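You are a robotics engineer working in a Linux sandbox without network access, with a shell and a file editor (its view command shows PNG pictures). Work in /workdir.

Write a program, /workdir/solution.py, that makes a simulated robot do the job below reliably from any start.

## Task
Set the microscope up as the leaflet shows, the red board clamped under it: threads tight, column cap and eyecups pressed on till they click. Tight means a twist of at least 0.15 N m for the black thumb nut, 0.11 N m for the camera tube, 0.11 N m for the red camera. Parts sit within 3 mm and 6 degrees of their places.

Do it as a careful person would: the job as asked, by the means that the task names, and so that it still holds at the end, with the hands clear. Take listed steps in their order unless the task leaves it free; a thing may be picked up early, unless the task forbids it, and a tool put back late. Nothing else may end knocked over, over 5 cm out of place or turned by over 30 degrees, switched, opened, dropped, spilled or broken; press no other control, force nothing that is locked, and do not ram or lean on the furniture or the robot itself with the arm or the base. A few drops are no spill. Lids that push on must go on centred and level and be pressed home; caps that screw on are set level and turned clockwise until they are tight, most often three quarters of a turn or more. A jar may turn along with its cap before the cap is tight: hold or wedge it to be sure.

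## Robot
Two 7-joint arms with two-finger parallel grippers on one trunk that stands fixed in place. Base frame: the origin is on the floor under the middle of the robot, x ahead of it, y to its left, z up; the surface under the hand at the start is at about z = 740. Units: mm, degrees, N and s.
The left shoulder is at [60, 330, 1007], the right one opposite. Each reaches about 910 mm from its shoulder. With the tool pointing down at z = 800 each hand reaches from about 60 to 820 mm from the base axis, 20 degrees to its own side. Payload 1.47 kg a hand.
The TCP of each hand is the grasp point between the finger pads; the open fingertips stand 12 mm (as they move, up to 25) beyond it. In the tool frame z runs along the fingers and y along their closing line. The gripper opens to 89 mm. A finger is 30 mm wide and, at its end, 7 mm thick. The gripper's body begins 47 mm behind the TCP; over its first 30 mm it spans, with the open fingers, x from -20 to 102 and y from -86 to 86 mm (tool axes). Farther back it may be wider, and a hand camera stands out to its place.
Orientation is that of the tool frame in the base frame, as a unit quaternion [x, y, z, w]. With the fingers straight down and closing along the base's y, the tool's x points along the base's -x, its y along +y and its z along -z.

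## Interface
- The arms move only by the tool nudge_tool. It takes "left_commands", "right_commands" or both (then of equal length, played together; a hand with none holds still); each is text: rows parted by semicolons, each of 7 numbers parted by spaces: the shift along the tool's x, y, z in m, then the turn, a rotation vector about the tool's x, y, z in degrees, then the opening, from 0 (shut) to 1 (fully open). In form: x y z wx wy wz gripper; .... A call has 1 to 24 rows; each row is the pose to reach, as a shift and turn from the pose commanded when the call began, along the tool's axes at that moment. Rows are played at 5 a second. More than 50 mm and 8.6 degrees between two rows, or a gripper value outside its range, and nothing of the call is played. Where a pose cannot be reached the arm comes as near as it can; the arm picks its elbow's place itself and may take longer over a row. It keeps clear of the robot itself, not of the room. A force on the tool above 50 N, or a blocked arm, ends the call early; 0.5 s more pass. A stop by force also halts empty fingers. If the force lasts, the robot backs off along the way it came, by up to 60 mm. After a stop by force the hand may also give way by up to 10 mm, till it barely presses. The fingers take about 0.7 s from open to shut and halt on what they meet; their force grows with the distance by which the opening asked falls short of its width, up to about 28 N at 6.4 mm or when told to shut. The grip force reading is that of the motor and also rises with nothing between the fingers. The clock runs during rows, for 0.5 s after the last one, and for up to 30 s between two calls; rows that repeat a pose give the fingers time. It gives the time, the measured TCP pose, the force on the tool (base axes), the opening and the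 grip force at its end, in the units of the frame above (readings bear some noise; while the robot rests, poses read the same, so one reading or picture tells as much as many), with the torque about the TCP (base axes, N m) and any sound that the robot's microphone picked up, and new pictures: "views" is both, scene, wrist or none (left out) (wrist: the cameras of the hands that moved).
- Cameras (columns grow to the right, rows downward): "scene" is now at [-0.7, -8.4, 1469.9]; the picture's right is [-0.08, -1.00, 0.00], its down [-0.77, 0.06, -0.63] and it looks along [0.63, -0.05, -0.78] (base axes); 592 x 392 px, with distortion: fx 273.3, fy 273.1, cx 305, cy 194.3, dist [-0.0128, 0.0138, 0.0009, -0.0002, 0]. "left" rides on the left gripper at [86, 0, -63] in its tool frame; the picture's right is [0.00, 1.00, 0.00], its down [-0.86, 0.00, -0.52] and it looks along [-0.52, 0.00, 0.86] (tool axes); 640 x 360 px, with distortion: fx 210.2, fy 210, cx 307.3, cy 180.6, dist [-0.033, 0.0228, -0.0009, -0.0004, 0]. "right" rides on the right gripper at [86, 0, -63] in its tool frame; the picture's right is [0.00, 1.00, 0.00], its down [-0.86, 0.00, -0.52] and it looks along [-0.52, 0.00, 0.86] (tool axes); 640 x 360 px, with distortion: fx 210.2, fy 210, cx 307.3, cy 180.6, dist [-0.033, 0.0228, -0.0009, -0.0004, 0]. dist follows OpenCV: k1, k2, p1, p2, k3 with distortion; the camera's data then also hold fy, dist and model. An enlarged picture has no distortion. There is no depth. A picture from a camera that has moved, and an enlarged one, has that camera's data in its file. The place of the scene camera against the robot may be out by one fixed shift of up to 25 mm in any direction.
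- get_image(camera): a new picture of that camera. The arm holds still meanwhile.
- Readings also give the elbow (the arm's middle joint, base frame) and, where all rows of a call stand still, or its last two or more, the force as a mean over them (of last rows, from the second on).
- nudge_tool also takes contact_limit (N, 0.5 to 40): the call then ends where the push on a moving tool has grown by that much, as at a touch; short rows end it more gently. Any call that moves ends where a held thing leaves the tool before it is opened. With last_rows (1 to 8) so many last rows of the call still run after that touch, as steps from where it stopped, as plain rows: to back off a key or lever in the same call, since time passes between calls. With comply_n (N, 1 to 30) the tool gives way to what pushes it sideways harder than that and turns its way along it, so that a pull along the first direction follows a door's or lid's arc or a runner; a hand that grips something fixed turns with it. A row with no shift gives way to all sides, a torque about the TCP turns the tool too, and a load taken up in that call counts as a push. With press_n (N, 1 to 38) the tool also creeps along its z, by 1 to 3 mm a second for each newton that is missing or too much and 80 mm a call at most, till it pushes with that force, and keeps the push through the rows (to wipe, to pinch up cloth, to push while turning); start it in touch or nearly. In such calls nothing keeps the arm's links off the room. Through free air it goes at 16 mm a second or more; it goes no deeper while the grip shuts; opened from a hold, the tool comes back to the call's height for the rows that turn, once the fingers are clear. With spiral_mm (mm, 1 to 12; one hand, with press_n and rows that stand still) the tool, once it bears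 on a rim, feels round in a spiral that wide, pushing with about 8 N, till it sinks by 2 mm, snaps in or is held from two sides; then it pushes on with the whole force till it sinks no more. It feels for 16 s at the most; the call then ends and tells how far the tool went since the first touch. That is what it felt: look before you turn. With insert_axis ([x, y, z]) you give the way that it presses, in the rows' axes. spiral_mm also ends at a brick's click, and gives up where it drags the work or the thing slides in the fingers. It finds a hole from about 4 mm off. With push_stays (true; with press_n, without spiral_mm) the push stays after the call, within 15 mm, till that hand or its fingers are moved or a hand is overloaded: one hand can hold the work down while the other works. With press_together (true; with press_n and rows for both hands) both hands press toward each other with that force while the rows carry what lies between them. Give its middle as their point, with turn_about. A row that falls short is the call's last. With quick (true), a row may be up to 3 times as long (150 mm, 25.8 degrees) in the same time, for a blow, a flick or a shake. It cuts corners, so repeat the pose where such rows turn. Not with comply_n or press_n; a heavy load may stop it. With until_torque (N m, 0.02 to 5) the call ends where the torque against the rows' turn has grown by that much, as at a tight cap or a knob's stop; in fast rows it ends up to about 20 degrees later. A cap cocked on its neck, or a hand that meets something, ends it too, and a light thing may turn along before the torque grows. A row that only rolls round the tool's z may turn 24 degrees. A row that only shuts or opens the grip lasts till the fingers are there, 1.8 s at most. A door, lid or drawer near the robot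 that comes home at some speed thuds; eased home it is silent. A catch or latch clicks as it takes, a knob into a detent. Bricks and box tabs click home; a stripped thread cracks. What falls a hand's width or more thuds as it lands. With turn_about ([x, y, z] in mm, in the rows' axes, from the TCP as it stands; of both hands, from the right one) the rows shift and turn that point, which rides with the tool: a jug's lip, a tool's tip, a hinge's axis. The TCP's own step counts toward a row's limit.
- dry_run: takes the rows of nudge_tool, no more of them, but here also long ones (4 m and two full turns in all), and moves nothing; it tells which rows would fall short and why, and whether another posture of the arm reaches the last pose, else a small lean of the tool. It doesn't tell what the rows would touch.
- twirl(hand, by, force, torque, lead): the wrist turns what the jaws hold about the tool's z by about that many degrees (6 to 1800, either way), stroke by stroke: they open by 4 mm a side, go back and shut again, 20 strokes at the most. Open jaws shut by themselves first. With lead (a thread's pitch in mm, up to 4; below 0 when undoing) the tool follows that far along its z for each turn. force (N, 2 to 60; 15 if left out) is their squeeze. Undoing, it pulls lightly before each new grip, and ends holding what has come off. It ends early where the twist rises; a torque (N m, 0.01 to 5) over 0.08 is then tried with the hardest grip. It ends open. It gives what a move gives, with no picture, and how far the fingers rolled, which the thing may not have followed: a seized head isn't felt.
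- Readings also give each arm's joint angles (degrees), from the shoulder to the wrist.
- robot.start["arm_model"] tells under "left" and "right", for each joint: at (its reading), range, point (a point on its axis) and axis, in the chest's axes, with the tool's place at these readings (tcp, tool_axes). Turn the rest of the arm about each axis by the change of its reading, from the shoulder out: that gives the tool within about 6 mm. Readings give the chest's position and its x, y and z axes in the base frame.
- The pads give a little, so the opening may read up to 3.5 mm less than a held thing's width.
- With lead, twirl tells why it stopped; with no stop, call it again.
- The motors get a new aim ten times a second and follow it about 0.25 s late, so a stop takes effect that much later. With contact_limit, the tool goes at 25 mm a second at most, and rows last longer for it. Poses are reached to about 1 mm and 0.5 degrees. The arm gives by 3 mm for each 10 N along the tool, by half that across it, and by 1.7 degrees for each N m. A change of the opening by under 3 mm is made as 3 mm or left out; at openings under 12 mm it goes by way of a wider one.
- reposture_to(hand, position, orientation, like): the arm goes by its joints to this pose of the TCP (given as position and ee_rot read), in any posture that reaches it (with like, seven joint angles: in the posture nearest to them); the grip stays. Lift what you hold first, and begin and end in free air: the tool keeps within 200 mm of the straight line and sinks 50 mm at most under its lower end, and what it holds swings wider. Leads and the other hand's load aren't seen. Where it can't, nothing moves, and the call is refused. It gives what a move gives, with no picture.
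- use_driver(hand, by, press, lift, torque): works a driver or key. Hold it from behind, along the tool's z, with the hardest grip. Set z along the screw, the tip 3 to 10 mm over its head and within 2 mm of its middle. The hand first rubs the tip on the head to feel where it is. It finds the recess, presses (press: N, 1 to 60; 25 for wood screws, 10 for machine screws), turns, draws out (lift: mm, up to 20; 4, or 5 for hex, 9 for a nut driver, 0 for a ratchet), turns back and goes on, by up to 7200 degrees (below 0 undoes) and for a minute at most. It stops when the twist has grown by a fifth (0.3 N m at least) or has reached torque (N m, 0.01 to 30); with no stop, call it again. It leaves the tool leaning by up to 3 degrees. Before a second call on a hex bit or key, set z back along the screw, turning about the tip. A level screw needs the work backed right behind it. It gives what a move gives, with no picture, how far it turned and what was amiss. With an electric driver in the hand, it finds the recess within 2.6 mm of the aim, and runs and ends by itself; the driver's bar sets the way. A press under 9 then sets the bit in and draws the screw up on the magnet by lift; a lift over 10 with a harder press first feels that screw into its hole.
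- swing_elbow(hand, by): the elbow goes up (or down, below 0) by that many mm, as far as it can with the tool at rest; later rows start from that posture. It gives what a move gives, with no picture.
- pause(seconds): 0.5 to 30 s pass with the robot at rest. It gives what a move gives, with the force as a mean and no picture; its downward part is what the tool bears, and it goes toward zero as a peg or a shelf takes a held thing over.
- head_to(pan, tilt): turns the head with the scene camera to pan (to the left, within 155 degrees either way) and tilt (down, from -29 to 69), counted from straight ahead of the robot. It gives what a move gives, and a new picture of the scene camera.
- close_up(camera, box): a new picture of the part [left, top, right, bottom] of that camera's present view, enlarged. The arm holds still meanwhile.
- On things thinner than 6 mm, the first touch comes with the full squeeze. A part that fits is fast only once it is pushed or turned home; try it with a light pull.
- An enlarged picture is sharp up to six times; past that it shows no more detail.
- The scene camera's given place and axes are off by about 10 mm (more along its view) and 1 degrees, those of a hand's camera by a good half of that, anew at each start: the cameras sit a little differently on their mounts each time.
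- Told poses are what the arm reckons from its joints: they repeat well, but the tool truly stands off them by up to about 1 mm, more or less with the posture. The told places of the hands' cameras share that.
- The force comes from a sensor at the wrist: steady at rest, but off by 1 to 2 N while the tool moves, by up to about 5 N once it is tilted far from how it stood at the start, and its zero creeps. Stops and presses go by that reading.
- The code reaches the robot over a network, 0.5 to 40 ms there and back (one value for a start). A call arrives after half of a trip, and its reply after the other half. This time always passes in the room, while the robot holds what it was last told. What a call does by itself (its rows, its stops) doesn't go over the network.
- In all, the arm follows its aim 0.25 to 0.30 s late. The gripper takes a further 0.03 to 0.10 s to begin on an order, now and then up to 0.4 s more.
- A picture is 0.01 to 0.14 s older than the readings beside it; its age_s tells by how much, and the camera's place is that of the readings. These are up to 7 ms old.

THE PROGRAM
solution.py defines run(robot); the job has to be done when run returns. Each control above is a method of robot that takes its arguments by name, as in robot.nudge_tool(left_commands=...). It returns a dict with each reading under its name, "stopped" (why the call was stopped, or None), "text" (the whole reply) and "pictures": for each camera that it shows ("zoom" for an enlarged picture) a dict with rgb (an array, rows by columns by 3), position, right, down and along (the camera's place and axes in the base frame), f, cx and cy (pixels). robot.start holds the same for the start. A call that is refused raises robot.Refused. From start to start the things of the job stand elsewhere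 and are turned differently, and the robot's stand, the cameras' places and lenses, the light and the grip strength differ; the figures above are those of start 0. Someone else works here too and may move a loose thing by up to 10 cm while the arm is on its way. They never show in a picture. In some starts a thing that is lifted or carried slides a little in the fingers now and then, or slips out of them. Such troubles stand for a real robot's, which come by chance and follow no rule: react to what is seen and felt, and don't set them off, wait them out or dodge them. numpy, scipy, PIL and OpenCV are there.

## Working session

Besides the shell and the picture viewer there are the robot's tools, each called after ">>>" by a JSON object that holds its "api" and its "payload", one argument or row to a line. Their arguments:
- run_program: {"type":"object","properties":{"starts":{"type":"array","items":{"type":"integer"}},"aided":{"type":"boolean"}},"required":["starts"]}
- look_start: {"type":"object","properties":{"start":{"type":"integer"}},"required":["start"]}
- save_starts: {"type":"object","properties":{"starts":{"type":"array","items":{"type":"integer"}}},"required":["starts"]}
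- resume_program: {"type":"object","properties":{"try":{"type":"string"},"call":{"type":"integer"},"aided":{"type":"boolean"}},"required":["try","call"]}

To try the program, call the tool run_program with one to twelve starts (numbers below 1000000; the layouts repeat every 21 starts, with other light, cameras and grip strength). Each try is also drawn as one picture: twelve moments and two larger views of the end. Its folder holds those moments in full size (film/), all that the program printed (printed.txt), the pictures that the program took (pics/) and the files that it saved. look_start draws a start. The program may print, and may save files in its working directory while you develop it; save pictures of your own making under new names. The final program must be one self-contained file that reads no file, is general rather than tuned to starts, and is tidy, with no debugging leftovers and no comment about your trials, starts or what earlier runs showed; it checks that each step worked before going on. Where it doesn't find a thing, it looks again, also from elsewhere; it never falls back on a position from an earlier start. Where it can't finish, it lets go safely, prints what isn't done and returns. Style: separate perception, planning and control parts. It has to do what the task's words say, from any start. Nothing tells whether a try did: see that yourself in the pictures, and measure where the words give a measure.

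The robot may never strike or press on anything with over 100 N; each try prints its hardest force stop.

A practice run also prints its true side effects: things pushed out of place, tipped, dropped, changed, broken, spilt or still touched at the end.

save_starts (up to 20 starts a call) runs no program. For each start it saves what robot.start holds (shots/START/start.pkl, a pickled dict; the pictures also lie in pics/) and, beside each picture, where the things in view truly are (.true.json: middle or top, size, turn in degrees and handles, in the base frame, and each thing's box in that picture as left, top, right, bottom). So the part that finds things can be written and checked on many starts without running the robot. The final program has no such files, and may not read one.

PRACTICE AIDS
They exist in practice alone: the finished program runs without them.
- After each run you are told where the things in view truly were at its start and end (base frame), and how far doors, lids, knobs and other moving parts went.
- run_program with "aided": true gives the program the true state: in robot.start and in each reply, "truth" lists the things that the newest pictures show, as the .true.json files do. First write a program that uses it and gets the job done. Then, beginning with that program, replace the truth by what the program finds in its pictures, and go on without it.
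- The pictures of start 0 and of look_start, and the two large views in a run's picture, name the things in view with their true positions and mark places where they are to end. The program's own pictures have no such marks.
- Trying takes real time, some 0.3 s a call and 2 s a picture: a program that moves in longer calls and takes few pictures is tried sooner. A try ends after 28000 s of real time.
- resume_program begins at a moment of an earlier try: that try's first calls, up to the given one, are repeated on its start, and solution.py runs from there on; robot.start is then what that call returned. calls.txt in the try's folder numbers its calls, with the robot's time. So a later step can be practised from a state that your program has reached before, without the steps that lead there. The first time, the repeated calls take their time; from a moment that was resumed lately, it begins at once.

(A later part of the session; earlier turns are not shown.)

```bash
cd /workdir/src; cat 30_views.py
```

```text
# =====================================================================================
# Perception: pictures, and the fit of a shape's edges to them
# =====================================================================================

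class Camera:
    """A hand's camera. Its offset (base axes) and its mount correct the place that it is told to have."""

    SIZE = np.array([640, 360])

    def __init__(self, picture, tool):
        self.focal, self.middle = picture['f'], np.array([picture['cx'], picture['cy']])
        self.offset = (tool @ HAND_CAMERA)[:3, 3] - picture['position']
        self.mount, self.table_colour = pose(), None

    def box_round(self, points):
        """The part of its picture that shows these points of the tool's frame."""
        local = carry(inverse(HAND_CAMERA @ self.mount), points)
        pixels = (self.middle + self.focal * local[:, :2] / np.maximum(local[:, 2:], 20)).clip(0, self.SIZE)
        half = np.clip((np.ptp(pixels, axis=0) / self.SIZE).max(), 1 / 6, 0.9) * self.SIZE / 2
        middle = ((pixels.min(axis=0) + pixels.max(axis=0)) / 2).clip(half, self.SIZE - half)
        return [*(middle - half), *(middle + half)]


@lru_cache(maxsize=50)
def fingers_at(width):
    return Shape(finger_solids(width), 2.0)


class View:
    """An enlarged picture from a hand whose fingers, at this opening, cover a part of it."""

    def __init__(self, picture, camera, width):
        self.rgb, self.camera, self.mount = picture['rgb'], camera, camera.mount
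        self.focal, self.middle = picture['f'], np.array([picture['cx'], picture['cy']])
        axes = np.array([picture['right'], picture['down'], picture['along']], float).T
        self.told = pose(picture['position'] + camera.offset, Rotation.from_matrix(axes).as_matrix())
        self.tool = self.told @ inverse(HAND_CAMERA)
        self.size, self.cover = np.array(self.rgb.shape[1::-1]), [Body(fingers_at(width), self.tool)]

    def uncovered(self):
        view = copy(self)
        view.cover = []
        return view

    @property
    def frame(self):
        return self.told @ self.mount

    @property
    def eye(self):
        return self.frame[:3, 3]

    def project(self, points):
        local = carry(inverse(self.frame), points)
        return self.middle + self.focal * local[..., :2] / np.maximum(local[..., 2:], 1.0)

    def rays(self, pixels):
        local = np.c_[(pixels - self.middle) / self.focal, np.ones(len(pixels))]
        return local @ self.frame[:3, :3].T

    def holds(self, pixels, border=2):
        return np.all((pixels >= border) & (pixels <= self.size - 1 - border), axis=-1)

    def pixel_size(self, point):
        return carry(inverse(self.frame), point)[..., 2] / self.focal

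    @cached_property
    def slopes(self):
        tone = cv2.GaussianBlur(np.sqrt(self.rgb.astype(np.float32) + 6), (0, 0), 0.9)
        red, green, blue = cv2.split(tone)
        tone = cv2.merge([(red + green + blue) / 3, 0.8 * (red - blue), 0.8 * (red - green)])
        return [cv2.Sobel(tone, cv2.CV_32F, dx, 1 - dx, scale=1 / 8) for dx in (1, 0)]

    def steps_across(self, pixels, normals, reach):
        """Offset and strength of the colour step at each pixel along each normal, and the rise in brightness."""
        offsets = np.arange(-reach - 1, reach + 2, dtype=np.float32)
        tangents = normals[:, ::-1] * (-1, 1)
        slopes = [0, 0]
        for side, axis in product((-1.5, 0, 1.5), (0, 1)):
            at = ((pixels + side * tangents)[:, None] + offsets[:, None] * normals[:, None]).astype(np.float32)
            slopes[axis] += cv2.remap(self.slopes[axis], at, None, cv2.INTER_LINEAR) / 3
        rise, along = (slopes[0] * d[:, :1, None] + slopes[1] * d[:, 1:, None] for d in (normals, tangents))
        across, along = np.linalg.norm(rise, axis=2), np.linalg.norm(along, axis=2)
        before, here, after = across[:, :-2], across[:, 1:-1], across[:, 2:]
        strength = np.where((here >= before) & (here > after), here - 1.5 * along[:, 1:-1], 0).clip(min=0)
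        exact = offsets[1:-1] + 0.5 * (before - after) / np.minimum(before - 2 * here + after, -1e-6)
        return exact, strength, rise[:, 1:-1, 0]


def visible_edges(body, view, others=()):
    """Indices, places, tangents and outward normals of the edge points in view, and which are contours."""
    rows = body.shape.edges
    point, first, second, radius = rows[:, :3], rows[:, 3:6], rows[:, 6:9], rows[:, 9]
    sight = unit(carry(inverse(body.frame), view.eye) - point)
    facing = np.array([np.sum(first * sight, axis=1), np.sum(second * sight, axis=1)])
    contour = facing[0] * facing[1] < 0
    crease = (facing.min(axis=0) > 0.15) & (radius < 1.6)
    mix = np.where(contour, np.abs(facing[::-1]), 1.0)
    out = unit(first * mix[0][:, None] + second * mix[1][:, None])
    tangent = np.cross(first, second)
    local = point + radius[:, None] * out
    keep = np.flatnonzero((contour | crease) & (np.abs(np.sum(tangent * sight, axis=1)) < 0.93))
    keep = keep[view.holds(view.project(carry(body.frame, local[keep])), 4)]
    clear = local + 0.5 * out
    keep = keep[body.shape.distance(clear[keep]) > 0.02]
    for other in (body, *others, *view.cover):
        keep = keep[~other.hides(carry(body.frame, clear[keep]), view.eye)]
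    return keep, local[keep], tangent[keep], out[keep], contour[keep]


class EdgeMatch:
    """The colour steps of one view that lie near a body's visible edges."""

    FAINT, CLEAR = 0.035, 0.25

    def __init__(self, body, view, reach, others=()):
        self.body, self.view = body, view
        self.index, self.local, tangents, outward, self.contour = visible_edges(body, view, others)
        self.scale = view.pixel_size(body.centre)
        if not len(self.local):
            return
        self.pixels, along, out = (view.project(carry(body.frame, self.local + 0.2 * way))
                                   for way in (0, tangents, outward))
        self.normals = unit(along - self.pixels)[:, ::-1] * (1, -1)
        self.normals[np.sum(self.normals * (out - self.pixels), axis=1) < 0] *= -1
        offsets, strength, rise = view.steps_across(self.pixels, self.normals, int(np.clip(reach / self.scale, 3, 60)))
        dark = body.shape.edges[self.index, 10:] > 0
        strength[dark & np.where(self.contour[:, None], rise < -0.15, np.abs(rise) > 0.6)] = 0
        best = np.argsort(-strength, axis=1)[:, :5]
        self.offsets, strength = (np.take_along_axis(a, best, 1) for a in (offsets, strength))
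        self.trust = np.clip((strength - self.FAINT) / (self.CLEAR - self.FAINT), 0, 1) ** 0.5

    def misfit(self, tolerance):
        """Offset (pixels) of the likeliest step from each edge point as it now projects, and its weight."""
        went = np.einsum('ij,ij->i', self.view.project(carry(self.body.frame, self.local)) - self.pixels, self.normals)
        offsets = self.offsets - went[:, None]
        weights = self.trust * np.exp(-0.5 * (offsets / max(tolerance / self.scale, 0.7)) ** 2)
        best = weights.argmax(axis=1)[:, None]
        return np.take_along_axis(offsets, best, 1)[:, 0], np.take_along_axis(weights, best, 1)[:, 0]

    def agreement(self, went, tolerance):
        """How many edge points would lie on steps, for each row of distances (pixels) that they might go."""
        misses = (self.offsets - went[..., None]).astype(np.float32) / np.float32(max(tolerance / self.scale, 0.7))
        return (self.trust * np.exp(-0.5 * misses ** 2)).max(axis=2).sum(axis=1)

    def leverage(self, frame):
        """Pixels that each edge point moves for a unit twist of the body about the frame."""
        camera = self.view.frame
        points = carry(self.body.frame, self.local)
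        seen = carry(inverse(camera), points)
        lean = -np.einsum('ij,ij->i', self.normals, seen[:, :2]) / seen[:, 2]
        pull = np.c_[self.normals, lean] * self.view.focal / seen[:, 2:] @ camera[:3, :3].T @ frame[:3, :3]
        return np.c_[pull, np.radians(np.cross(carry(inverse(frame), points), pull))]


COARSE_TO_FINE = ((6.0, 2.5), (3.0, 1.2), (1.6, 0.6), (1.0, 0.3))


class Unknown:
    """A frame that a fit may change: it is expected to stay within a spread (mm, degrees) about a pivot."""

    def __init__(self, spread, pivot):
        self.weight, self.pivot, self.went = 1 / np.square(spread), pivot, np.zeros(6)


class FreeBody(Unknown):
    def __init__(self, bodies, spread, pivot=None):
        super().__init__(spread, pose(bodies[0].centre) if pivot is None else pivot)
        self.bodies = bodies

    def leverage(self, match):
        return match.leverage(self.pivot) * (match.body in self.bodies)

    def move(self, twist):
        for body in self.bodies:
            body.frame = self.pivot @ frame_of(twist) @ inverse(self.pivot) @ body.frame
        self.pivot = moved(self.pivot, self.pivot[:3, :3] @ twist[:3])


class FreeMount(Unknown):
    def __init__(self, mount):
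        super().__init__((5, 5, 5, 0.4, 0.4, 0.4), mount)
        self.went = twist_of(mount)

    def leverage(self, match):
        return -match.leverage(match.view.frame) * (match.view.mount is self.pivot)

    def move(self, twist):
        self.pivot[:] = self.pivot @ frame_of(twist)


def edge_matches(sightings, reach, others):
    shown = list({body: None for body, _ in sightings}) + list(others)
    matches = [EdgeMatch(body, view, reach, [other for other in shown if other is not body]) for body, view in sightings]
    return [match for match in matches if len(match.local)]


def fit_edges(sightings, unknowns, others=(), stages=COARSE_TO_FINE):
    """Changes the unknowns till the edges of each (body, view) lie on colour steps; gives the share that do."""
    weight = np.concatenate([unknown.weight for unknown in unknowns])
    support = []
    for reach, tolerance in stages:
        matches = edge_matches(sightings, reach, others)
        for _ in range(3):
            normal, support = np.diag(weight), []
            pull = -weight * np.concatenate([unknown.went for unknown in unknowns])
            for match in matches:
                offsets, trust = match.misfit(tolerance)
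                leverage = np.hstack([unknown.leverage(match) for unknown in unknowns])
                weighted = leverage.T * trust / (4 * max(tolerance / match.scale, 1) ** 2)
                normal, pull = normal + weighted @ leverage, pull + weighted @ offsets
                support += list(trust)
            for unknown, twist in zip(unknowns, np.linalg.solve(normal, pull).reshape(-1, 6)):
                unknown.move(twist)
                unknown.went += twist
    return np.sum(support) / max(len(support), 20)


def scout_edges(bodies, views, spread, others, pivot=None):
    """Like fit_edges for bodies that move as one, but first tries many places, so as not to take a wrong edge."""
    sightings, free = list(product(bodies, views)), FreeBody(bodies, spread, pivot)
    matches, chance = edge_matches(sightings, 3 * max(spread[:3]), others), np.random.default_rng(0)
    best = np.zeros((1, 6))
    for share, tolerance, count in ((1, 1.0, 700), (0.35, 0.7, 14), (0.15, 0.5, 10), (0.07, 0.35, 6)):
        tries = np.r_[best, best.repeat(count, axis=0) + chance.normal(size=(len(best) * count, 6)) * share * spread]
        score = sum(match.agreement(tries @ free.leverage(match).T, tolerance) for match in matches)
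        best = tries[np.argsort(-(score + 1) * (1 - 0.01 * np.square(tries) @ free.weight))[:30]]
    free.move(best[0])
    free.went += best[0]
    return fit_edges(sightings, [free], others, COARSE_TO_FINE[2:] + COARSE_TO_FINE[3:])
```

```bash
cd /workdir/src; cat 40_search.py
```

```text
# =====================================================================================
# Perception: finding things by their paints
# =====================================================================================

# For each paint: its ranges of brightness, blueness and redness, measured from the table's colour.
PAINTS = {
    'table': ((-0.60, 0.60), (-0.10, 0.08), (-0.15, 0.15)),
    'dark': ((-9.00, -0.58), (-0.15, 0.60), (-0.25, 0.30)),
    'gloss': ((-9.00, -0.33), (0.20, 0.50), (-0.25, 0.30)),
    'pale': ((-0.65, 2.00), (0.06, 0.28), (-0.15, 0.20)),
    'metal': ((-0.80, 2.00), (-0.10, 0.40), (-0.15, 0.20)),
    'grey': ((-0.70, 0.30), (0.25, 0.45), (-0.10, 0.20)),
    'glass': ((-0.90, 0.30), (0.36, 0.90), (-0.10, 0.25)),
    'red': ((-1.60, 0.40), (-1.50, 0.10), (0.35, 9.00)),
    'blue': ((-1.60, 0.50), (0.70, 9.00), (-0.50, 0.50)),
    'print': ((-9.00, 1.00), (0.07, 0.30), (-0.15, 0.20))}
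PAINT_BLUR = (0.2, 0.06, 0.1)


def tones(rgb, table_colour):
    red, green, blue = np.moveaxis(np.log(rgb / table_colour + 0.05), -1, 0)
    brightness = (red + green + blue) / 3
    return np.array([brightness, blue - red - 0.1 * brightness.clip(min=-0.3), red + blue - 2 * green], np.float32)


def table_colour_of(views):
    """The commonest colour of the table's level in the middle of the robot's reach."""
    grid = np.array(list(product(range(430, 830, 10), range(-500, 500, 10), [TABLE])))
    colours = []
    for view in views:
        pixels = view.project(grid)
        columns, rows = pixels[view.holds(pixels)].astype(int).T
        colours.append(cv2.blur(view.rgb, (5, 5))[rows, columns])
    colours = np.vstack(colours).astype(float)
    warmth = np.log((colours[:, 0] + 5) / (colours[:, 2] + 5))
    bright = colours.mean(axis=1) > 0.75 * np.percentile(colours.mean(axis=1), 60)
    near = np.abs(warmth - np.percentile(warmth[bright], 75)) < 0.06
    return np.median(colours[bright & near], axis=0)


class Evidence:
    """How well each paint fits each pixel of a view, and how well what has been found explains it."""

    SHRINK = 2

    def __init__(self, view, outline=None):
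        self.view = view
        small = cv2.resize(view.rgb, tuple(view.size // self.SHRINK), interpolation=cv2.INTER_AREA)
        self.tones = tones(cv2.GaussianBlur(small.astype(np.float32), (0, 0), 0.5), view.camera.table_colour)
        self.tones[0] -= self.usual(0, self.match('table'), 40)
        self.fits = np.array([self.match(paint) for paint in PAINTS])
        self.explained, self.tray = np.maximum(self.backdrop('table'), 0.3), self.backdrop('grey')
        self.fit('metal')[:] *= 0.85 - 0.3 * self.explained
        self.fit('dark')[:] = np.maximum(self.fit('dark'), 0.9 * self.fit('gloss'))
        self.depth = np.full(self.explained.shape, np.inf, np.float32)
        self.depth[[0, -1]] = self.depth[:, [0, -1]] = 0
        if outline is not None:
            self.explained[~self.patch(outline)] = 1.0
        for body in view.cover:
            self.explain(body)

    def match(self, paint):
        return np.prod([np.clip(np.minimum(tone - low, high - tone) / blur + 0.5, 0, 1)
                        for tone, (low, high), blur in zip(self.tones, PAINTS[paint], PAINT_BLUR)], axis=0)

    def usual(self, index, weight, reach):
        """The weighted mean of one tone round each pixel."""
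        def smooth(image):
            return cv2.blur(cv2.blur(image, (reach, reach)), (reach, reach))
        mean = np.sum(weight * self.tones[index]) / (weight.sum() + 100)
        return (smooth(weight * self.tones[index]) + 0.02 * mean) / (smooth(weight) + 0.02)

    def backdrop(self, paint):
        """How much each pixel looks like the even surface of this paint round it, or like a shadow on it."""
        brighter, bluer = (self.tones[index] - self.usual(index, self.fit(paint), 30) for index in (0, 1))
        misfit = (brighter / np.where(brighter > 0, 0.25, 0.4)) ** 2 + (bluer / 0.08) ** 2
        return np.exp(-misfit ** 2) * self.fit(paint)

    def fit(self, paint):
        return self.fits[list(PAINTS).index(paint)]

    def patch(self, points):
        """The pixels inside the convex hull of the points."""
        mask = np.zeros(self.explained.shape, np.uint8)
        pixels = (self.view.project(points) + 0.5) / self.SHRINK - 0.5
        hull = cv2.convexHull(np.round(pixels.clip(-2e4, 2e4) * 4).astype(np.int32))
        return cv2.fillConvexPoly(mask, hull, 1, shift=2) > 0

    def explain(self, body):
        """Enters a body that has been found, so that nothing else is seen in it or behind it."""
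        for solid in body.shape.solids:
            corners = carry(body.frame, solid.corners())
            depths = carry(inverse(self.view.frame), corners)[:, 2]
            if depths.max() < 10:
                continue
            inside = self.patch(corners)
            around = cv2.dilate(inside.astype(np.uint8), np.ones((5, 5), np.uint8)) > 0
            fit = {'print': 1.0 - 0.4 * self.fit('dark'), 'grey': self.tray}.get(solid.paint, self.fit(solid.paint))
            self.explained[around] = np.maximum(self.explained, fit)[around]
            if not solid.bore or solid.high - solid.low > 2 * solid.bore:
                self.depth[inside] = np.minimum(self.depth[inside], depths.max())

    def gains(self, probe, frames):
        """Area (mm2) by which the probe at each frame explains more of the view, and its area in view."""
        gain, area = np.zeros((2, len(frames)))
        view, (height, width) = self.view, self.explained.shape
        into = inverse(view.frame)
        centres = frames[:, :3, :3] @ probe.centre + frames[:, :3, 3]
        depths = carry(into, centres)[:, 2]
        border = -0.7 * probe.radius * view.focal / np.maximum(depths, 1)[:, None]
        shown = np.flatnonzero(view.holds(view.project(centres), border) & (depths > 20))
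        lens = np.array([[view.focal, 0, view.middle[0] + 0.5], [0, view.focal, view.middle[1] + 0.5], [0, 0, 1]])
        lens[:2] /= self.SHRINK
        for chunk in np.array_split(shown, len(shown) * len(probe.paints) // 100000 + 1):
            column, row, depth = ((lens @ into[:3] @ frames[chunk]).astype(np.float32) @ probe.points).swapaxes(0, 1)
            depth = np.maximum(depth, 1)
            pixel = ((row / depth).clip(0, height - 1).astype(np.int32) * width
                     + (column / depth).clip(0, width - 1).astype(np.int32))
            sight = np.einsum('nij,ni->nj', frames[chunk, :3, :3], view.eye - centres[chunk])
            weight, front = probe.weights[(sight @ Probe.SIGHTS.T).argmax(axis=1)], self.depth.take(pixel)
            better = self.fits.take(pixel + probe.paints * (height * width)) - self.explained.take(pixel)
            gain[chunk] = np.sum(weight * better * (depth < front), axis=1)
            area[chunk] = np.sum(weight * (front > 0), axis=1)
        return gain, area


class Probe:
    """A sample of a shape's surface, with the area that each point shows toward each side."""

    SIGHTS = unit([(np.cos(2.4 * k) * np.sqrt(1 - z * z), np.sin(2.4 * k) * np.sqrt(1 - z * z), z)
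                   for k, z in enumerate(np.linspace(-0.99, 0.99, 120))])

    def __init__(self, shape, count):
        points, normals, paints = shape.skin
        names, totals = np.unique(paints, return_counts=True)
        quotas = np.minimum(np.ceil(count * np.sqrt(totals) / np.sqrt(totals).sum()), totals).astype(int)
        chosen = np.concatenate([self.spread(np.flatnonzero(paints == name), points + 3 * normals, quota)
                                 for name, quota in zip(names, quotas)])
        points, normals = points[chosen], normals[chosen]
        areas = np.repeat(totals / quotas, quotas) * shape.spacing ** 2
        facing = (self.SIGHTS @ normals.T).clip(min=0)
        for sight, row in zip(self.SIGHTS, facing):
            row[row > 0] *= ~shape.hides((points + 0.5 * normals)[row > 0], shape.centre + 1e4 * sight)
        self.weights = (facing * areas).astype(np.float32)
        self.points = np.c_[points, np.ones(len(points))].T.astype(np.float32)
        self.paints = np.array([list(PAINTS).index(paint) for paint in paints[chosen]], np.int32)
        self.centre, self.radius = shape.centre, shape.radius

    @staticmethod
    def spread(indices, points, count):
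        """Some of the indices whose points lie far apart."""
        chosen, distance = [], np.full(len(indices), np.inf)
        for _ in range(count):
            chosen.append(indices[distance.argmax()])
            distance = np.minimum(distance, np.linalg.norm(points[indices] - points[chosen[-1]], axis=1))
        return chosen

    def score(self, frames, evidence):
        """For each frame: the area newly explained in a typical view, and its share of the area shown."""
        gain, area = np.sum([item.gains(self, frames) for item in evidence], axis=0)
        whole = self.weights.sum(axis=1).mean()
        share = gain / (area + 0.7 * whole)
        return share * whole, share


probe_of = lru_cache(maxsize=None)(Probe)


def climb(shape, frame, evidence, spread, settle=None, axes=np.eye(3), points=400):
    """The frame, searched round the given one within the spread, at which the shape explains most pixels."""
    probe, chance = probe_of(shape, points), np.random.default_rng(0)
    middle, scatter = np.zeros(6), np.diag(np.array(spread, float))
    evidence = [item for item in evidence if item.gains(probe, frame[None])[1][0] > 0]
    for _ in range(10):
        steps = chance.normal(size=(80, len(scatter))) @ scatter
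        twists = middle + steps * (np.arange(80) > 0)[:, None]
        frames = np.tile(frame, (len(twists), 1, 1))
        frames[:, :3, :3] = Rotation.from_rotvec(twists[:, 3:] @ axes.T, degrees=True).as_matrix() @ frame[:3, :3]
        centres = carry(frame, shape.centre) + twists[:, :3] @ axes.T
        frames[:, :3, 3] = centres - frames[:, :3, :3] @ shape.centre
        if settle:
            lowest = (frames[:, 2, :3] @ shape.hull.T).min(axis=1) + frames[:, 2, 3]
            frames[:, 2, 3] += lowest.clip(*settle) - lowest
        pixels = np.zeros(len(frames))
        for item in evidence:
            pixels += item.gains(probe, frames)[0] / item.view.pixel_size(centres) ** 2
        best = np.argsort(-pixels)[:12]
        scatter = np.vstack([0.5 * np.linalg.qr(scatter, mode='r'), (twists[best] - middle) / 4])
        middle = twists[best[:6]].mean(axis=0)
    return frames[best[0]]


def sweep(kind, rest, evidence, outline, others, count):
    """A few distinct places inside the outline at which a thing of this kind may lie in this attitude."""
    def scatter(yaws, spots):
        frames = np.array([turn(Z, yaw) @ rest for yaw in yaws]).repeat(len(spots), axis=0)
        frames[:, :3, 3] += np.tile(spots, (len(yaws), 1))
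        return frames

    step = np.clip(kind.shape.radius / 7, 4, 14)
    low, high = outline.min(axis=0), outline.max(axis=0)
    spots = np.array(list(product(*(np.arange(low[k], high[k], step) for k in (0, 1)), np.add(TABLE, kind.perches))))
    spots = spots[inside(outline, spots) > 5]
    for other in others:
        spots[other.distance(spots * (1, 1, 0) + (TABLE + DECK - 3) * Z) < 0, 2] = TABLE + DECK + 3
        spots = spots[other.distance(spots + 12 * Z) > 0]
    span = 360 / kind.symmetry if abs(rest[2, 2]) > 0.99 else 360
    yaws = np.arange(0, span, 12 if span > 15 else 15) if kind.loose else np.arange(-30, 31, 6)
    rough = probe_of(kind.shape, 40).score(scatter(yaws[::5], spots), evidence)[0]
    rough = np.where(rough == 0, -np.inf, rough).reshape(-1, len(spots)).max(axis=0)
    frames = scatter(yaws, spots[np.argsort(-rough)[:250]])
    scores = probe_of(kind.shape, 200).score(frames, evidence)[0]
    centres = frames[:, :3, :3] @ kind.shape.centre + frames[:, :3, 3]
    turns = np.array(kind.turns)[:, :3, :3]
    chosen = []
    while len(chosen) < count and scores.max() > -np.inf:
        best = scores.argmax()
        chosen.append(frames[best])
        alike = np.einsum('nij,kij->nk', frames[:, :3, :3], frames[best, :3, :3] @ turns).max(axis=1) > 2.4
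        scores[alike & (np.linalg.norm(centres - centres[best], axis=1) < 5 * step)] = -np.inf
    return chosen


@dataclass
class Guess:
    thing: Thing
    gain: float = 0.0
    share: float = 0.0
    support: float = 0.0
    poise: float = 1.0

    LIKELY, FAIR, SURE, CLEAR = 0.2, 0.28, 0.38, 0.5

    def weigh(self, evidence):
        (self.gain,), (self.share,) = probe_of(self.thing.shape, 400).score(self.thing.frame[None], evidence)
        return self

    def prop(self, others):
        """Discounts a guess that is out of balance, the more if it has nothing to lean on."""
        points = carry(self.thing.frame, probe_of(self.thing.shape, 200).points[:3].T)
        near = [other for other in others if np.linalg.norm(other.centre - points[0]) < other.shape.radius + 150]
        leans = any(other.distance(points).min() < 4 for other in near)
        self.poise = np.interp(self.thing.kind.unrest(self.thing.frame), (3, 8), (1, 0.9 if leans else 0.5))
        return self

    @property
    def odds(self):
        return self.poise * (1 - 0.2 * min(self.thing.kind.oddness(self.thing.frame) / 30, 1))

    @property
    def merit(self):
        return self.gain * max(self.support - 0.1, 0.01) * self.odds


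def views_of(body, evidence, most=4):
    """The views that show the body largest and nearest to their middle."""
    def worth(view):
        off = np.abs(view.project(body.centre) / view.size - 0.5).max()
        return (1.2 - off) / view.pixel_size(body.centre)
    views = [item.view for item in evidence if item.gains(probe_of(body.shape, 50), body.frame[None])[1][0] > 0]
    return sorted(views, key=worth, reverse=True)[:most]


def variants(kind, frame, evidence, tipped):
    """Guesses near the frame that suit the paints: with its tilt, a little off it and, if asked, far off it."""
    if not kind.loose:
        level = TABLE + kind.shape.hull[:, 2].min()
        return [Guess(Thing(kind, climb(kind.shape, frame, evidence, (9, 9, 0, 0, 0, 4), (level, level))))]
    middle, lowest = pose(carry(frame, kind.shape.centre)), carry(frame, kind.shape.hull)[:, 2].min()
    starts = [(frame, 0), (frame, 14)]
    starts += [(middle @ turn(turn(Z, side)[:3, 0], 35) @ inverse(middle) @ frame, 10) for side in range(0, 360, 60) if tipped]
    return [Guess(Thing(kind, climb(kind.shape, start, evidence, (3, 3, 3, tilt, tilt, 7), (TABLE, max(TABLE + 15, lowest + 12)))))
            for start, tilt in starts]


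def best_of(guesses, evidence, others):
    """Fits the edges of each guess, and gives the one that suits the views best."""
    for guess in guesses:
        thing = guess.thing
        slack = (3, 3, 2, 4, 4, 8) if thing.kind.loose else (8, 8, 0.5, 0.1, 0.1, 4)
        sightings = [(thing, view) for view in views_of(thing, evidence)]
        guess.support = fit_edges(sightings, [FreeBody([thing], slack)], others, COARSE_TO_FINE[thing.kind.loose:])
        thing.frame = thing.kind.righted(thing.frame)
        guess.weigh(evidence).prop(others)
    return max(guesses, key=lambda guess: guess.merit)


def best_guess(kind, evidence, outline, others, thorough):
    """The place that suits a thing of this kind best, by its paints and then by its edges."""
    guesses = [Guess(Thing(kind, pose()))]
    for rest in kind.rests:
        usual = kind.oddness(rest) < 5
        if usual or thorough:
            frames = sweep(kind, rest, evidence, outline, others, (4, 10)[thorough] if usual else 1)
            for rank, frame in enumerate(frames):
                guesses += variants(kind, frame, evidence, thorough and usual and rank < 2)
    guesses.sort(key=lambda guess: -guess.weigh(evidence).gain * guess.odds)
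    least = guesses[0].gain * (0 if thorough else 0.5)
    return best_of([guess for guess in guesses[:30 if thorough else 6] if guess.gain >= least], evidence, others)


def find_things(kinds, evidence, outline, known=()):
    """Finds one thing for each of the kinds where it can, those that explain most first."""
    wanted, found, guesses, doubtful = list(kinds), [], {}, set()
    hopes = dict.fromkeys(wanted, np.inf)
    while wanted:
        kind = max(wanted, key=lambda kind: guesses[kind].merit if kind in guesses else 0.6 * hopes[kind])
        guess = guesses.pop(kind, None)
        if guess and guess.support < Guess.SURE and kind.loose and kind not in doubtful:
            doubtful.add(kind)
        elif guess:
            wanted.remove(kind)
            if guess.share > 0.02 and guess.support > Guess.LIKELY:
                found.append(guess)
                for item in evidence:
                    item.explain(guess.thing)
                guesses = {kind: other for kind, other in guesses.items()
                           if other.weigh(evidence).gain >= hopes[kind] - 0.25 * abs(hopes[kind])}
        else:
            others = [*known, *(item.thing for item in found)]
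            guesses[kind] = best_guess(kind, evidence, outline, others, kind in doubtful)
            hopes[kind] = guesses[kind].gain
    return found


def table_outline(evidence):
    """Points all round the part of the table that the views show."""
    xs, ys = np.arange(250, 1200, 5.0), np.arange(-1000, 1000, 5.0)
    grid = np.stack(np.broadcast_arrays(xs[:, None], ys, TABLE), axis=-1)
    seen = np.zeros(grid.shape[:2], np.uint8)
    for item in evidence:
        pixels = (item.view.project(grid) / item.SHRINK).astype(np.float32)
        seen |= cv2.remap(item.fit('table'), pixels, None, cv2.INTER_NEAREST) > 0.8
    seen = cv2.morphologyEx(seen, cv2.MORPH_OPEN, np.ones((5, 5), np.uint8))
    _, labels = cv2.connectedComponents(cv2.morphologyEx(seen, cv2.MORPH_CLOSE, np.ones((3, 3), np.uint8)))
    top = grid[labels == np.bincount(labels[seen > 0]).argmax()]
    return top[ConvexHull(top[:, :2]).vertices]


def calibrate_mount(views):
    """Sets the mount of the views so that the fingers appear where they are; gives the share of edges that agree."""
    mount, told, fingers = views[0].mount, views[0].told, views[0].cover[0]
    views = [view.uncovered() for view in views]
    shifts = np.array(list(product(np.arange(-13, 13.5), np.arange(-13, 13.5), np.arange(-20, 21, 1.5))), np.float32)
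    mount[:], contrast = pose(), np.zeros(len(shifts))
    for view in views:
        dark = cv2.GaussianBlur(Evidence(view).fit('dark'), (0, 0), 1.5)
        _, points, _, outward, _ = visible_edges(fingers, view)
        points, outward = carry(fingers.frame, points), outward @ fingers.frame[:3, :3].T
        free = ~fingers.hides(view.eye + 3 * (points + 0.6 * outward - view.eye), view.eye)
        for side in SIDES:
            local = carry(inverse(told), (points - 0.8 * side * outward)[free]).astype(np.float32) - shifts[:, None]
            pixels = (view.middle + view.focal * local[..., :2] / local[..., 2:]) / Evidence.SHRINK
            contrast += side * cv2.remap(dark, pixels.astype(np.float32), None, cv2.INTER_LINEAR,
                                         borderMode=cv2.BORDER_REPLICATE).sum(axis=1)
    tries = []
    for depth, first in product((0, -1.5, 1.5, -3, 3), (0, 1)):
        level = np.flatnonzero(shifts[:, 2] == np.clip(shifts[contrast.argmax(), 2] + depth, -20, 19))
        mount[:] = pose(shifts[level[contrast[level].argmax()]])
        stages = ((2.0, 0.8), (1.2, 0.4), (0.8, 0.2), (0.6, 0.1))[first:]
        tries.append((fit_edges([(fingers, view) for view in views], [FreeMount(mount)], (), stages), mount.copy()))
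    support, mount[:] = max(tries, key=lambda item: item[0])
    return support
```

```bash
cd /workdir/src; cat 45_scene.py; cat 60_control.py
```

```text
# =====================================================================================
# Perception: what is known of the table, kept up to date by close looks
# =====================================================================================

FIXTURES = [kind for kind in KINDS.values() if not kind.loose]


class Scene:
    def __init__(self):
        self.things, self.placed, self.sighted, self.outline = [], {}, set(), None

    def others(self, *things):
        return [thing for thing in self.things if thing not in things]

    def loose(self, kind):
        return [thing for thing in self.things if thing.kind is kind and thing not in self.placed.values()]

    def evidence(self, views, explained):
        evidence = [Evidence(view, self.outline) for view in views]
        for item, body in product(evidence, explained):
            item.explain(body)
        return evidence

    def find_fixtures(self, views, finger_views):
        """Finds the table and what stands fixed on it, and with their help how the cameras sit."""
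        cameras = {view.camera for view in views}
        for camera in cameras:
            camera.table_colour = table_colour_of([view for view in views if view.camera is camera])
            calibrate_mount([view for view in finger_views if view.camera is camera])
        self.outline = table_outline(self.evidence(views, ()))
        evidence = self.evidence(views, ())
        self.things = [guess.thing for guess in find_things(FIXTURES, evidence, self.outline)]
        self.placed = {thing.kind.name: thing for thing in self.things if thing.kind.name == 'base'}
        flat = [thing for thing in self.things if thing.kind.name != 'leaflet']
        sightings = [(thing, view) for thing in flat for view in views_of(thing, evidence, len(views))]
        sightings += [(view.cover[0], view.uncovered()) for view in finger_views]
        unknowns = [FreeMount(camera.mount) for camera in cameras]
        unknowns += [FreeBody([thing], (8, 8, 0.5, 0.1, 0.1, 3)) for thing in flat]
        fit_edges(sightings, unknowns, stages=COARSE_TO_FINE + COARSE_TO_FINE[-1:])

    def find_loose(self, kinds, views):
        """Keeps the loose things that are still where they were and seeks the rest; tells whether all are sure."""
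        fixed = [thing for thing in self.things if not thing.kind.loose or thing in self.placed.values()]
        evidence, missing, kept, unsure = self.evidence(views, fixed), list(kinds), [], []
        for thing in self.others(*fixed):
            guess = best_of([Guess(Thing(thing.kind, thing.frame))], evidence, self.others(thing))
            still = thing.kind.apart(thing.frame, guess.thing.frame)[0] < 4
            if still and guess.support * guess.poise > Guess.SURE and guess.share > 0.1:
                kept.append(thing)
                missing.remove(thing.kind)
            else:
                unsure.append(replace(guess, thing=thing))
        for item, thing in product(evidence, kept):
            item.explain(thing)
        found = find_things(missing, evidence, self.outline, fixed + kept)
        for guess in found:
            self.settle(guess.thing, guess.thing.centre + Z)
        elsewhere = [old for old in unsure if all(
            new.thing.kind is not old.thing.kind or old.thing.kind.apart(old.thing.frame, new.thing.frame)[0] > 12
            for new in found)]
        ranked = [(guess.support, guess.thing) for guess in found]
        ranked += [(max(old.support * old.poise, Guess.SURE * (old.thing in self.sighted)), old.thing) for old in elsewhere]
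        doubts = 0
        for support, thing in sorted(ranked, key=lambda item: -item[0]):
            if thing.kind in missing:
                missing.remove(thing.kind)
                kept.append(thing)
                doubts += support < Guess.SURE
        self.things = fixed + kept
        return not missing and not doubts

    def settle(self, thing, eye):
        """Takes a thing that is seen nearly in a stable attitude, or nearly on a top, to be so; gives its slack."""
        slack = np.array([1.5, 1.5, 1.5, 2, 2, 2.0])
        if thing.kind.unrest(thing.frame) < 3:
            thing.frame, slack[3:5] = thing.kind.levelled(thing.frame), 0.01
        corners = carry(thing.frame, thing.shape.hull)
        foot = corners[corners[:, 2] < corners[:, 2].min() + 0.3].mean(axis=0)
        fixtures = [other for other in self.things if not other.kind.loose]
        tops = [top for top in TOPS if all(other.distance([[*foot[:2], top + 4]])[0] > -1.5 for other in fixtures)]
        rise = min((top - corners[:, 2].min() for top in tops), key=abs, default=np.inf)
        if -3.5 < rise < 6:
            sight = unit(eye - thing.centre)
            thing.frame, slack[2] = moved(thing.frame, sight * rise / max(sight[2], 0.5)), 0.05
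        return slack

    def refit(self, thing, views):
        """Fits a lying thing to close views; tells whether it is there."""
        def worth(guess):
            return guess.support * guess.poise

        kind, others, guesses = thing.kind, self.others(thing), []
        evidence = self.evidence(views, others)
        for frame in [thing.frame, kind.levelled(thing.frame)][:1 + (kind.unrest(thing.frame) > 1.5)]:
            trial = Thing(kind, frame)
            support = scout_edges([trial], views, np.array([2.5, 2.5, 1.5, 1.5, 1.5, 3]), others)
            guesses.append(Guess(trial, support=support).weigh(evidence).prop(others))
        guess = max(guesses, key=worth)
        if worth(guess) < Guess.CLEAR:
            rivals = variants(kind, thing.frame, evidence, True)
            best_of(rivals, evidence, others)
            guess = max([guess, *(rival for rival in rivals if worth(rival) > 1.15 * worth(guess))], key=worth)
        if guess.support < (Guess.FAIR if guess.share > 0.02 else Guess.CLEAR):
            return False
        thing.frame = kind.righted(guess.thing.frame)
        scout_edges([thing], views[-1:], self.settle(thing, views[-1].eye), others)
        self.sighted.add(thing)
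        return True

    def refit_held(self, thing, view):
        """Fits a thing between the pads, where it can only have turned or slid, far only downward; tells if it is seen."""
        tool, others, expected, best = view.tool, self.others(thing), thing.frame, 0.0
        down = unit(tool[:3, 1] * tool[2, 1] - Z)
        stages = [(1, 0), (2.5, 0), (1, 2), *((2, slide) for slide in range(8, 29, 5))]
        for scale, slide in stages[:2 if thing.kind.soft else None]:
            trial = Thing(thing.kind, moved(expected, slide * down))
            if slide == 2:
                evidence = self.evidence([view], others)
                trial.frame = climb(trial.shape, trial.frame, evidence, (4, 0, 4, 0, 8, 0), axes=tool[:3, :3])
            spread = np.array([2 * scale, 0.3, scale, 0.3, 2 * scale, 0.3])
            support = scout_edges([trial], [view], spread, others, tool)
            if support > max(1.25 * best, Guess.CLEAR if slide else Guess.LIKELY):
                best, thing.frame = support, trial.frame
            if best > Guess.CLEAR:
                break
        return best > 0

    def refit_stand(self, views):
        """Fits what has been set up so far, as a whole; tells whether it is there."""
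        stand = list(self.placed.values())
        base = stand[0].frame
        upright = shift(*base[:2, 3], TABLE) @ turn(Z, heading(base[:3, 0])) @ inverse(base)
        expected, best = [upright @ thing.frame for thing in stand], 0.0
        for scale in (1, 3, 8):
            trials = [Thing(thing.kind, frame) for thing, frame in zip(stand, expected)]
            spread = np.array([2 * scale, 2 * scale, 0.1, 0.02, 0.02, 0.7 * scale])
            support = scout_edges(trials, views, spread, self.others(*stand))
            if support > max(1.2 * best, Guess.LIKELY):
                best = support
                for thing, trial in zip(stand, trials):
                    thing.frame = trial.frame
            if best > Guess.SURE:
                break
        return best > 0

    def refit_placed(self, things, views, play):
        """Fits a thing on the microscope, with those that it bears, within its play (mm; across, along its z)."""
        spread = np.array([play[0], play[0], play[1], 1.2 * play[0], 1.2 * play[0], 1.5 * play[0]])
        return scout_edges(things, views, spread, self.others(*things), things[0].frame @ pose(things[0].shape.centre))


# =====================================================================================
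# Control: one hand, with its camera and its senses
# =====================================================================================

class Trouble(Exception):
    """Something went otherwise than planned."""


class Slip(Trouble):
    """The fingers have lost what they held."""


def surroundings(body, margin):
    """Points round the body, as far as the margin from it."""
    points = carry(body.frame, body.shape.hull)
    return np.vstack([points + margin * side * axis for side in SIDES for axis in (X, Y, Z)])


def square(frame, reach):
    return carry(frame, [(x * reach, y * reach, 0) for x, y in CORNERS])


class Hand:
    """The aim is where the tool would be without a load; the rows of a call count from there."""

    MOST_ROWS, SWING, GIVE = 24, 7.0, np.array([0.15, 0.15, 0.3])

    def __init__(self, robot, limb):
        self.robot, self.limb, self.name = robot, limb, limb.name
        self.read(robot.start)
        self.camera = Camera(robot.start['pictures'][self.name], self.frame)
        self.aim, self.opening, self.clicked = self.frame, WIDEST, False
        self.load = self.held = None

    def read(self, reply):
        def reading(name):
            return np.array(reply[f'{self.name}_{name}'], float)
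        self.frame = pose(reading('position'), Rotation.from_quat(reading('ee_rot')).as_matrix())
        self.force, self.torque, self.width = reading('wrist_force'), reading('ft_torque'), float(reading('grip_width'))
        self.stopped, self.text = reply['stopped'], reply['text']

    def nudge(self, frames, **options):
        twists = [twist_of(inverse(self.aim) @ frame) / (1000, 1000, 1000, 1, 1, 1) for frame in frames]
        rows = ';'.join(' '.join(f'{value:.5f}' for value in (*twist, self.opening / WIDEST)) for twist in twists)
        try:
            self.read(self.robot.nudge_tool(**{f'{self.name}_commands': rows}, **options))
        except self.robot.Refused as refusal:
            raise Trouble(f'a move was refused: {refusal}') from None
        heard = self.text.partition('heard:')[2].partition('\n')[0]
        self.clicked |= 'snap' in heard or 'click' in heard
        if self.load:
            self.load.frame = self.frame @ self.held
            if self.width < 1.5 or 'left the tool' in self.text:
                self.aim, self.load = self.frame, None
                raise Slip('it slipped out of the fingers')

    def play(self, frames, loaded=False, **options):
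        """Sends the tool through the frames; tells whether it got to the last without a stop."""
        while len(frames):
            frames = [*self.steps(self.aim, frames[0], 48, 8.5), *frames[1:]]
            part, frames = frames[:self.MOST_ROWS], frames[self.MOST_ROWS:]
            self.nudge(part, **options)
            distance, angle = gap(part[-1], self.frame)
            if self.stopped or 'press_n' in options or distance > (15 if loaded else 2) or angle > 3:
                self.aim = self.frame
            else:
                self.aim = part[-1] if loaded else blend(part[-1], self.frame, 0.5)
            if self.stopped or distance > 15:
                return False
        return True

    @staticmethod
    def steps(start, end, stride, swing=SWING):
        distance, angle = gap(start, end)
        count = int(max(distance / stride, angle / swing)) + 1
        return [blend(start, end, (k + 1) / count) for k in range(count)]

    def glide(self, target, stride=30.0, **options):
        done = self.play(self.steps(self.aim, target, stride), **options)
        return self.glide(target, stride, **options) if 'left the tool' in self.text else done

    def travel(self, target, bodies):
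        """Takes the tool, with what it holds, to the target round the bodies."""
        balls = hand_balls(round(max(self.opening, self.width)), 12)
        if self.load:
            balls = np.vstack([balls, shape_balls(self.load.shape, self.held)])
        states = find_way(self.limb, self.aim, target, balls, [body for body in bodies if body is not self.load])
        if states is None:
            raise Trouble('there is no free way')
        if not self.play(self.limb.along(states, 30 if self.load else 40, self.SWING)):
            self.limb.shunned.append(target)
            raise Trouble('the arm did not get there')

    def take_posture(self, frame):
        """Goes to the frame by the joints, so that the elbow ends up and out."""
        with suppress(self.robot.Refused):
            self.read(self.robot.reposture_to(
                hand=self.name, position=frame[:3, 3].tolist(), like=Joints.HOME.tolist(),
                orientation=Rotation.from_matrix(frame[:3, :3]).as_quat().tolist()))
            self.aim = self.frame

    def set_opening(self, opening):
        self.opening, self.load = float(np.clip(opening, 0, WIDEST)), None
        self.play([self.aim], loaded=True)

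    def push(self, direction, newtons, rows, **options):
        """Creeps along the direction till the tool pushes with this force."""
        self.play([self.aim] * rows, press_n=newtons, insert_axis=(direction @ self.aim[:3, :3]).tolist(), **options)

    def bend(self, free):
        """How far the arm is bent by the force that has come on top of the free one."""
        return self.aim[:3, :3] @ (self.GIVE * ((self.force - free) @ self.aim[:3, :3]))

    def bear(self, force):
        """Moves by as much as the arm has to bend for the force on the tool to become this."""
        self.play([moved(self.aim, self.bend(force))] * 3, loaded=True)

    def relax(self, free):
        """Gives way till the tool no longer pushes."""
        for _ in range(3):
            if np.linalg.norm(self.force - free) > 4:
                self.bear(free)
        self.aim = self.frame

    def moment_about(self, frame):
        """The torque (N m) on the tool about the frame's z."""
        return (self.torque + np.cross(self.frame[:3, 3] - frame[:3, 3], self.force) / 1000) @ frame[:3, 2]

    def view(self, box):
        picture = self.robot.close_up(camera=self.name, box=[int(round(side)) for side in box])['pictures']['zoom']
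        return View(picture, self.camera, self.width)

    def view_of(self, points):
        return self.view(self.camera.box_round(carry(inverse(self.frame), points)))


# =====================================================================================
# Control: moves that go by feel
# =====================================================================================

def lower(hand, target, axis, guided, beyond=3.5):
    """Lowers the tool along the axis till it bears, slowly where it may touch; gives its height over the target."""
    heights = sorted({*np.arange(guided + 3, guided - 4, -1.2), *np.linspace(guided - 4, 3, 8 * (guided > 12)),
                      *np.arange(min(3, guided - 4), -beyond, -1.0)}, reverse=True)
    hand.glide(moved(target, axis * (guided + 5)), stride=12)
    hand.play([moved(target, axis * height) for height in heights], contact_limit=5)
    return (hand.frame - target)[:3, 3] @ axis


def insert(hand, target, axis, step, free):
    """Takes the held thing down its guide, feeling round where it sticks; tells whether it got as far as it can go."""
    enough = 3.5 if not (step.twist or step.press) else min(step.guided + 2, 9.5)
    left = lower(hand, target, axis, step.guided, 3.5 if step.drop else 5)
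    for _ in range(4 * (step.guided > 3)):
        if left < enough - 1:
            break
        bend = hand.bend(free)
        hand.glide(moved(hand.aim, bend - axis * (bend @ axis)))
        hand.push(-axis, 10, 3, spiral_mm=4)
        hand.relax(free)
        before, left = left, (hand.frame - target)[:3, 3] @ axis
        if left > before - 1.5:
            break
    return left < enough


def press(hand, target, axis, line):
    """Sets the fingertips down along the axis and presses against the line, harder and harder, till something clicks."""
    free = hand.force
    lower(hand, target, axis, 9)
    for newtons in (10, 15, 20, 24, 28, 32, 35, 38, 40, 41, 42, 42):
        if not hand.clicked and gap(hand.frame, target)[0] < 11:
            hand.bear(free + newtons * line)
    hand.relax(free)
    hand.glide(moved(target, 30 * axis), stride=10)


class Screwing:
    """Runs a held thing down its thread stroke by stroke, and tightens it in small turns."""

    NUDGE, SLACK, DRAG = 3.0, 0.06, 0.12

    def __init__(self, hand, step, visit, free):
        self.hand, self.step, self.visit, self.free = hand, step, visit, free
        self.thing, self.tool, self.width = hand.load, inverse(hand.held), hand.width
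        self.start, self.angle = hand.aim @ hand.held, 0.0
        self.idles, self.twists = [], [0.0] * 3

    def turn_to(self, angle, **options):
        angles = np.linspace(self.angle, angle, int(abs(angle - self.angle) / 8.2) + 2)[1:]
        done = self.hand.play([self.start @ turn(Z, -each) @ self.tool for each in angles], loaded=True, **options)
        self.angle = angle if done else -twist_of(inverse(self.start) @ self.hand.aim @ inverse(self.tool))[5]
        return done

    def centre(self):
        """Shifts the axis to where the fingers feel it."""
        across = self.hand.bend(self.free) @ self.start[:3, :3] * (1, 1, 0)
        self.start = self.start @ pose(0.7 * across.clip(-1, 1))

    def regrip(self):
        """Goes back for another stroke, noting what the sensor reads with open fingers at both its ends."""
        hand = self.hand
        hand.set_opening(self.visit.opening)
        if self.angle < STROKE - 20:
            self.turn_to(STROKE)
        at_end, height = hand.moment_about(self.start), carry(inverse(self.visit.frame), self.start[:3, 3])[2]
        self.start = self.start @ shift(z=-self.step.lead * STROKE / 360 * (height > -1.5))
        self.turn_to(0)
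        self.idles.append((hand.moment_about(self.start), at_end))
        self.free = hand.force
        hand.set_opening(0)
        if hand.width < self.width - 4:
            raise Slip('it is no longer on its thread')
        self.centre()

    def feel(self):
        """The twist (N m) with which the thing resists, as the median of the last readings."""
        idle = np.interp(self.angle, (0, STROKE), np.mean(self.idles[-5:], axis=0))
        self.twists.append(self.hand.moment_about(self.start) - idle)
        return np.median(self.twists[-3:])

    def run(self):
        """Turns till the twist is well over what is asked, or stays level as the fingers slip; gives that twist."""
        strokes, careful = int(360 / STROKE * (self.step.guided / self.step.lead + 2)), 0
        self.turn_to(STROKE, until_torque=0.15)
        self.regrip()
        for _ in range(strokes + 400):
            if self.angle > STROKE - 1:
                if len(self.idles) > strokes:
                    break
                self.regrip()
            if careful:
                self.turn_to(min(self.angle + self.NUDGE, STROKE))
            elif not self.turn_to(STROKE, until_torque=0.1):
                careful = 6
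            twist = self.feel()
            self.thing.frame = self.start @ turn(Z, -self.angle)
            if twist > 1.5 * self.step.twist:
                return twist
            if np.sum(np.greater(self.twists[-30:], self.DRAG)) >= 24:
                return np.median(self.twists[-15:])
            careful = 5 if twist > self.SLACK or self.twists[-1] > 1.5 * self.SLACK else max(careful - 1, 0)
            if not careful:
                self.centre()
        return 0.0
```

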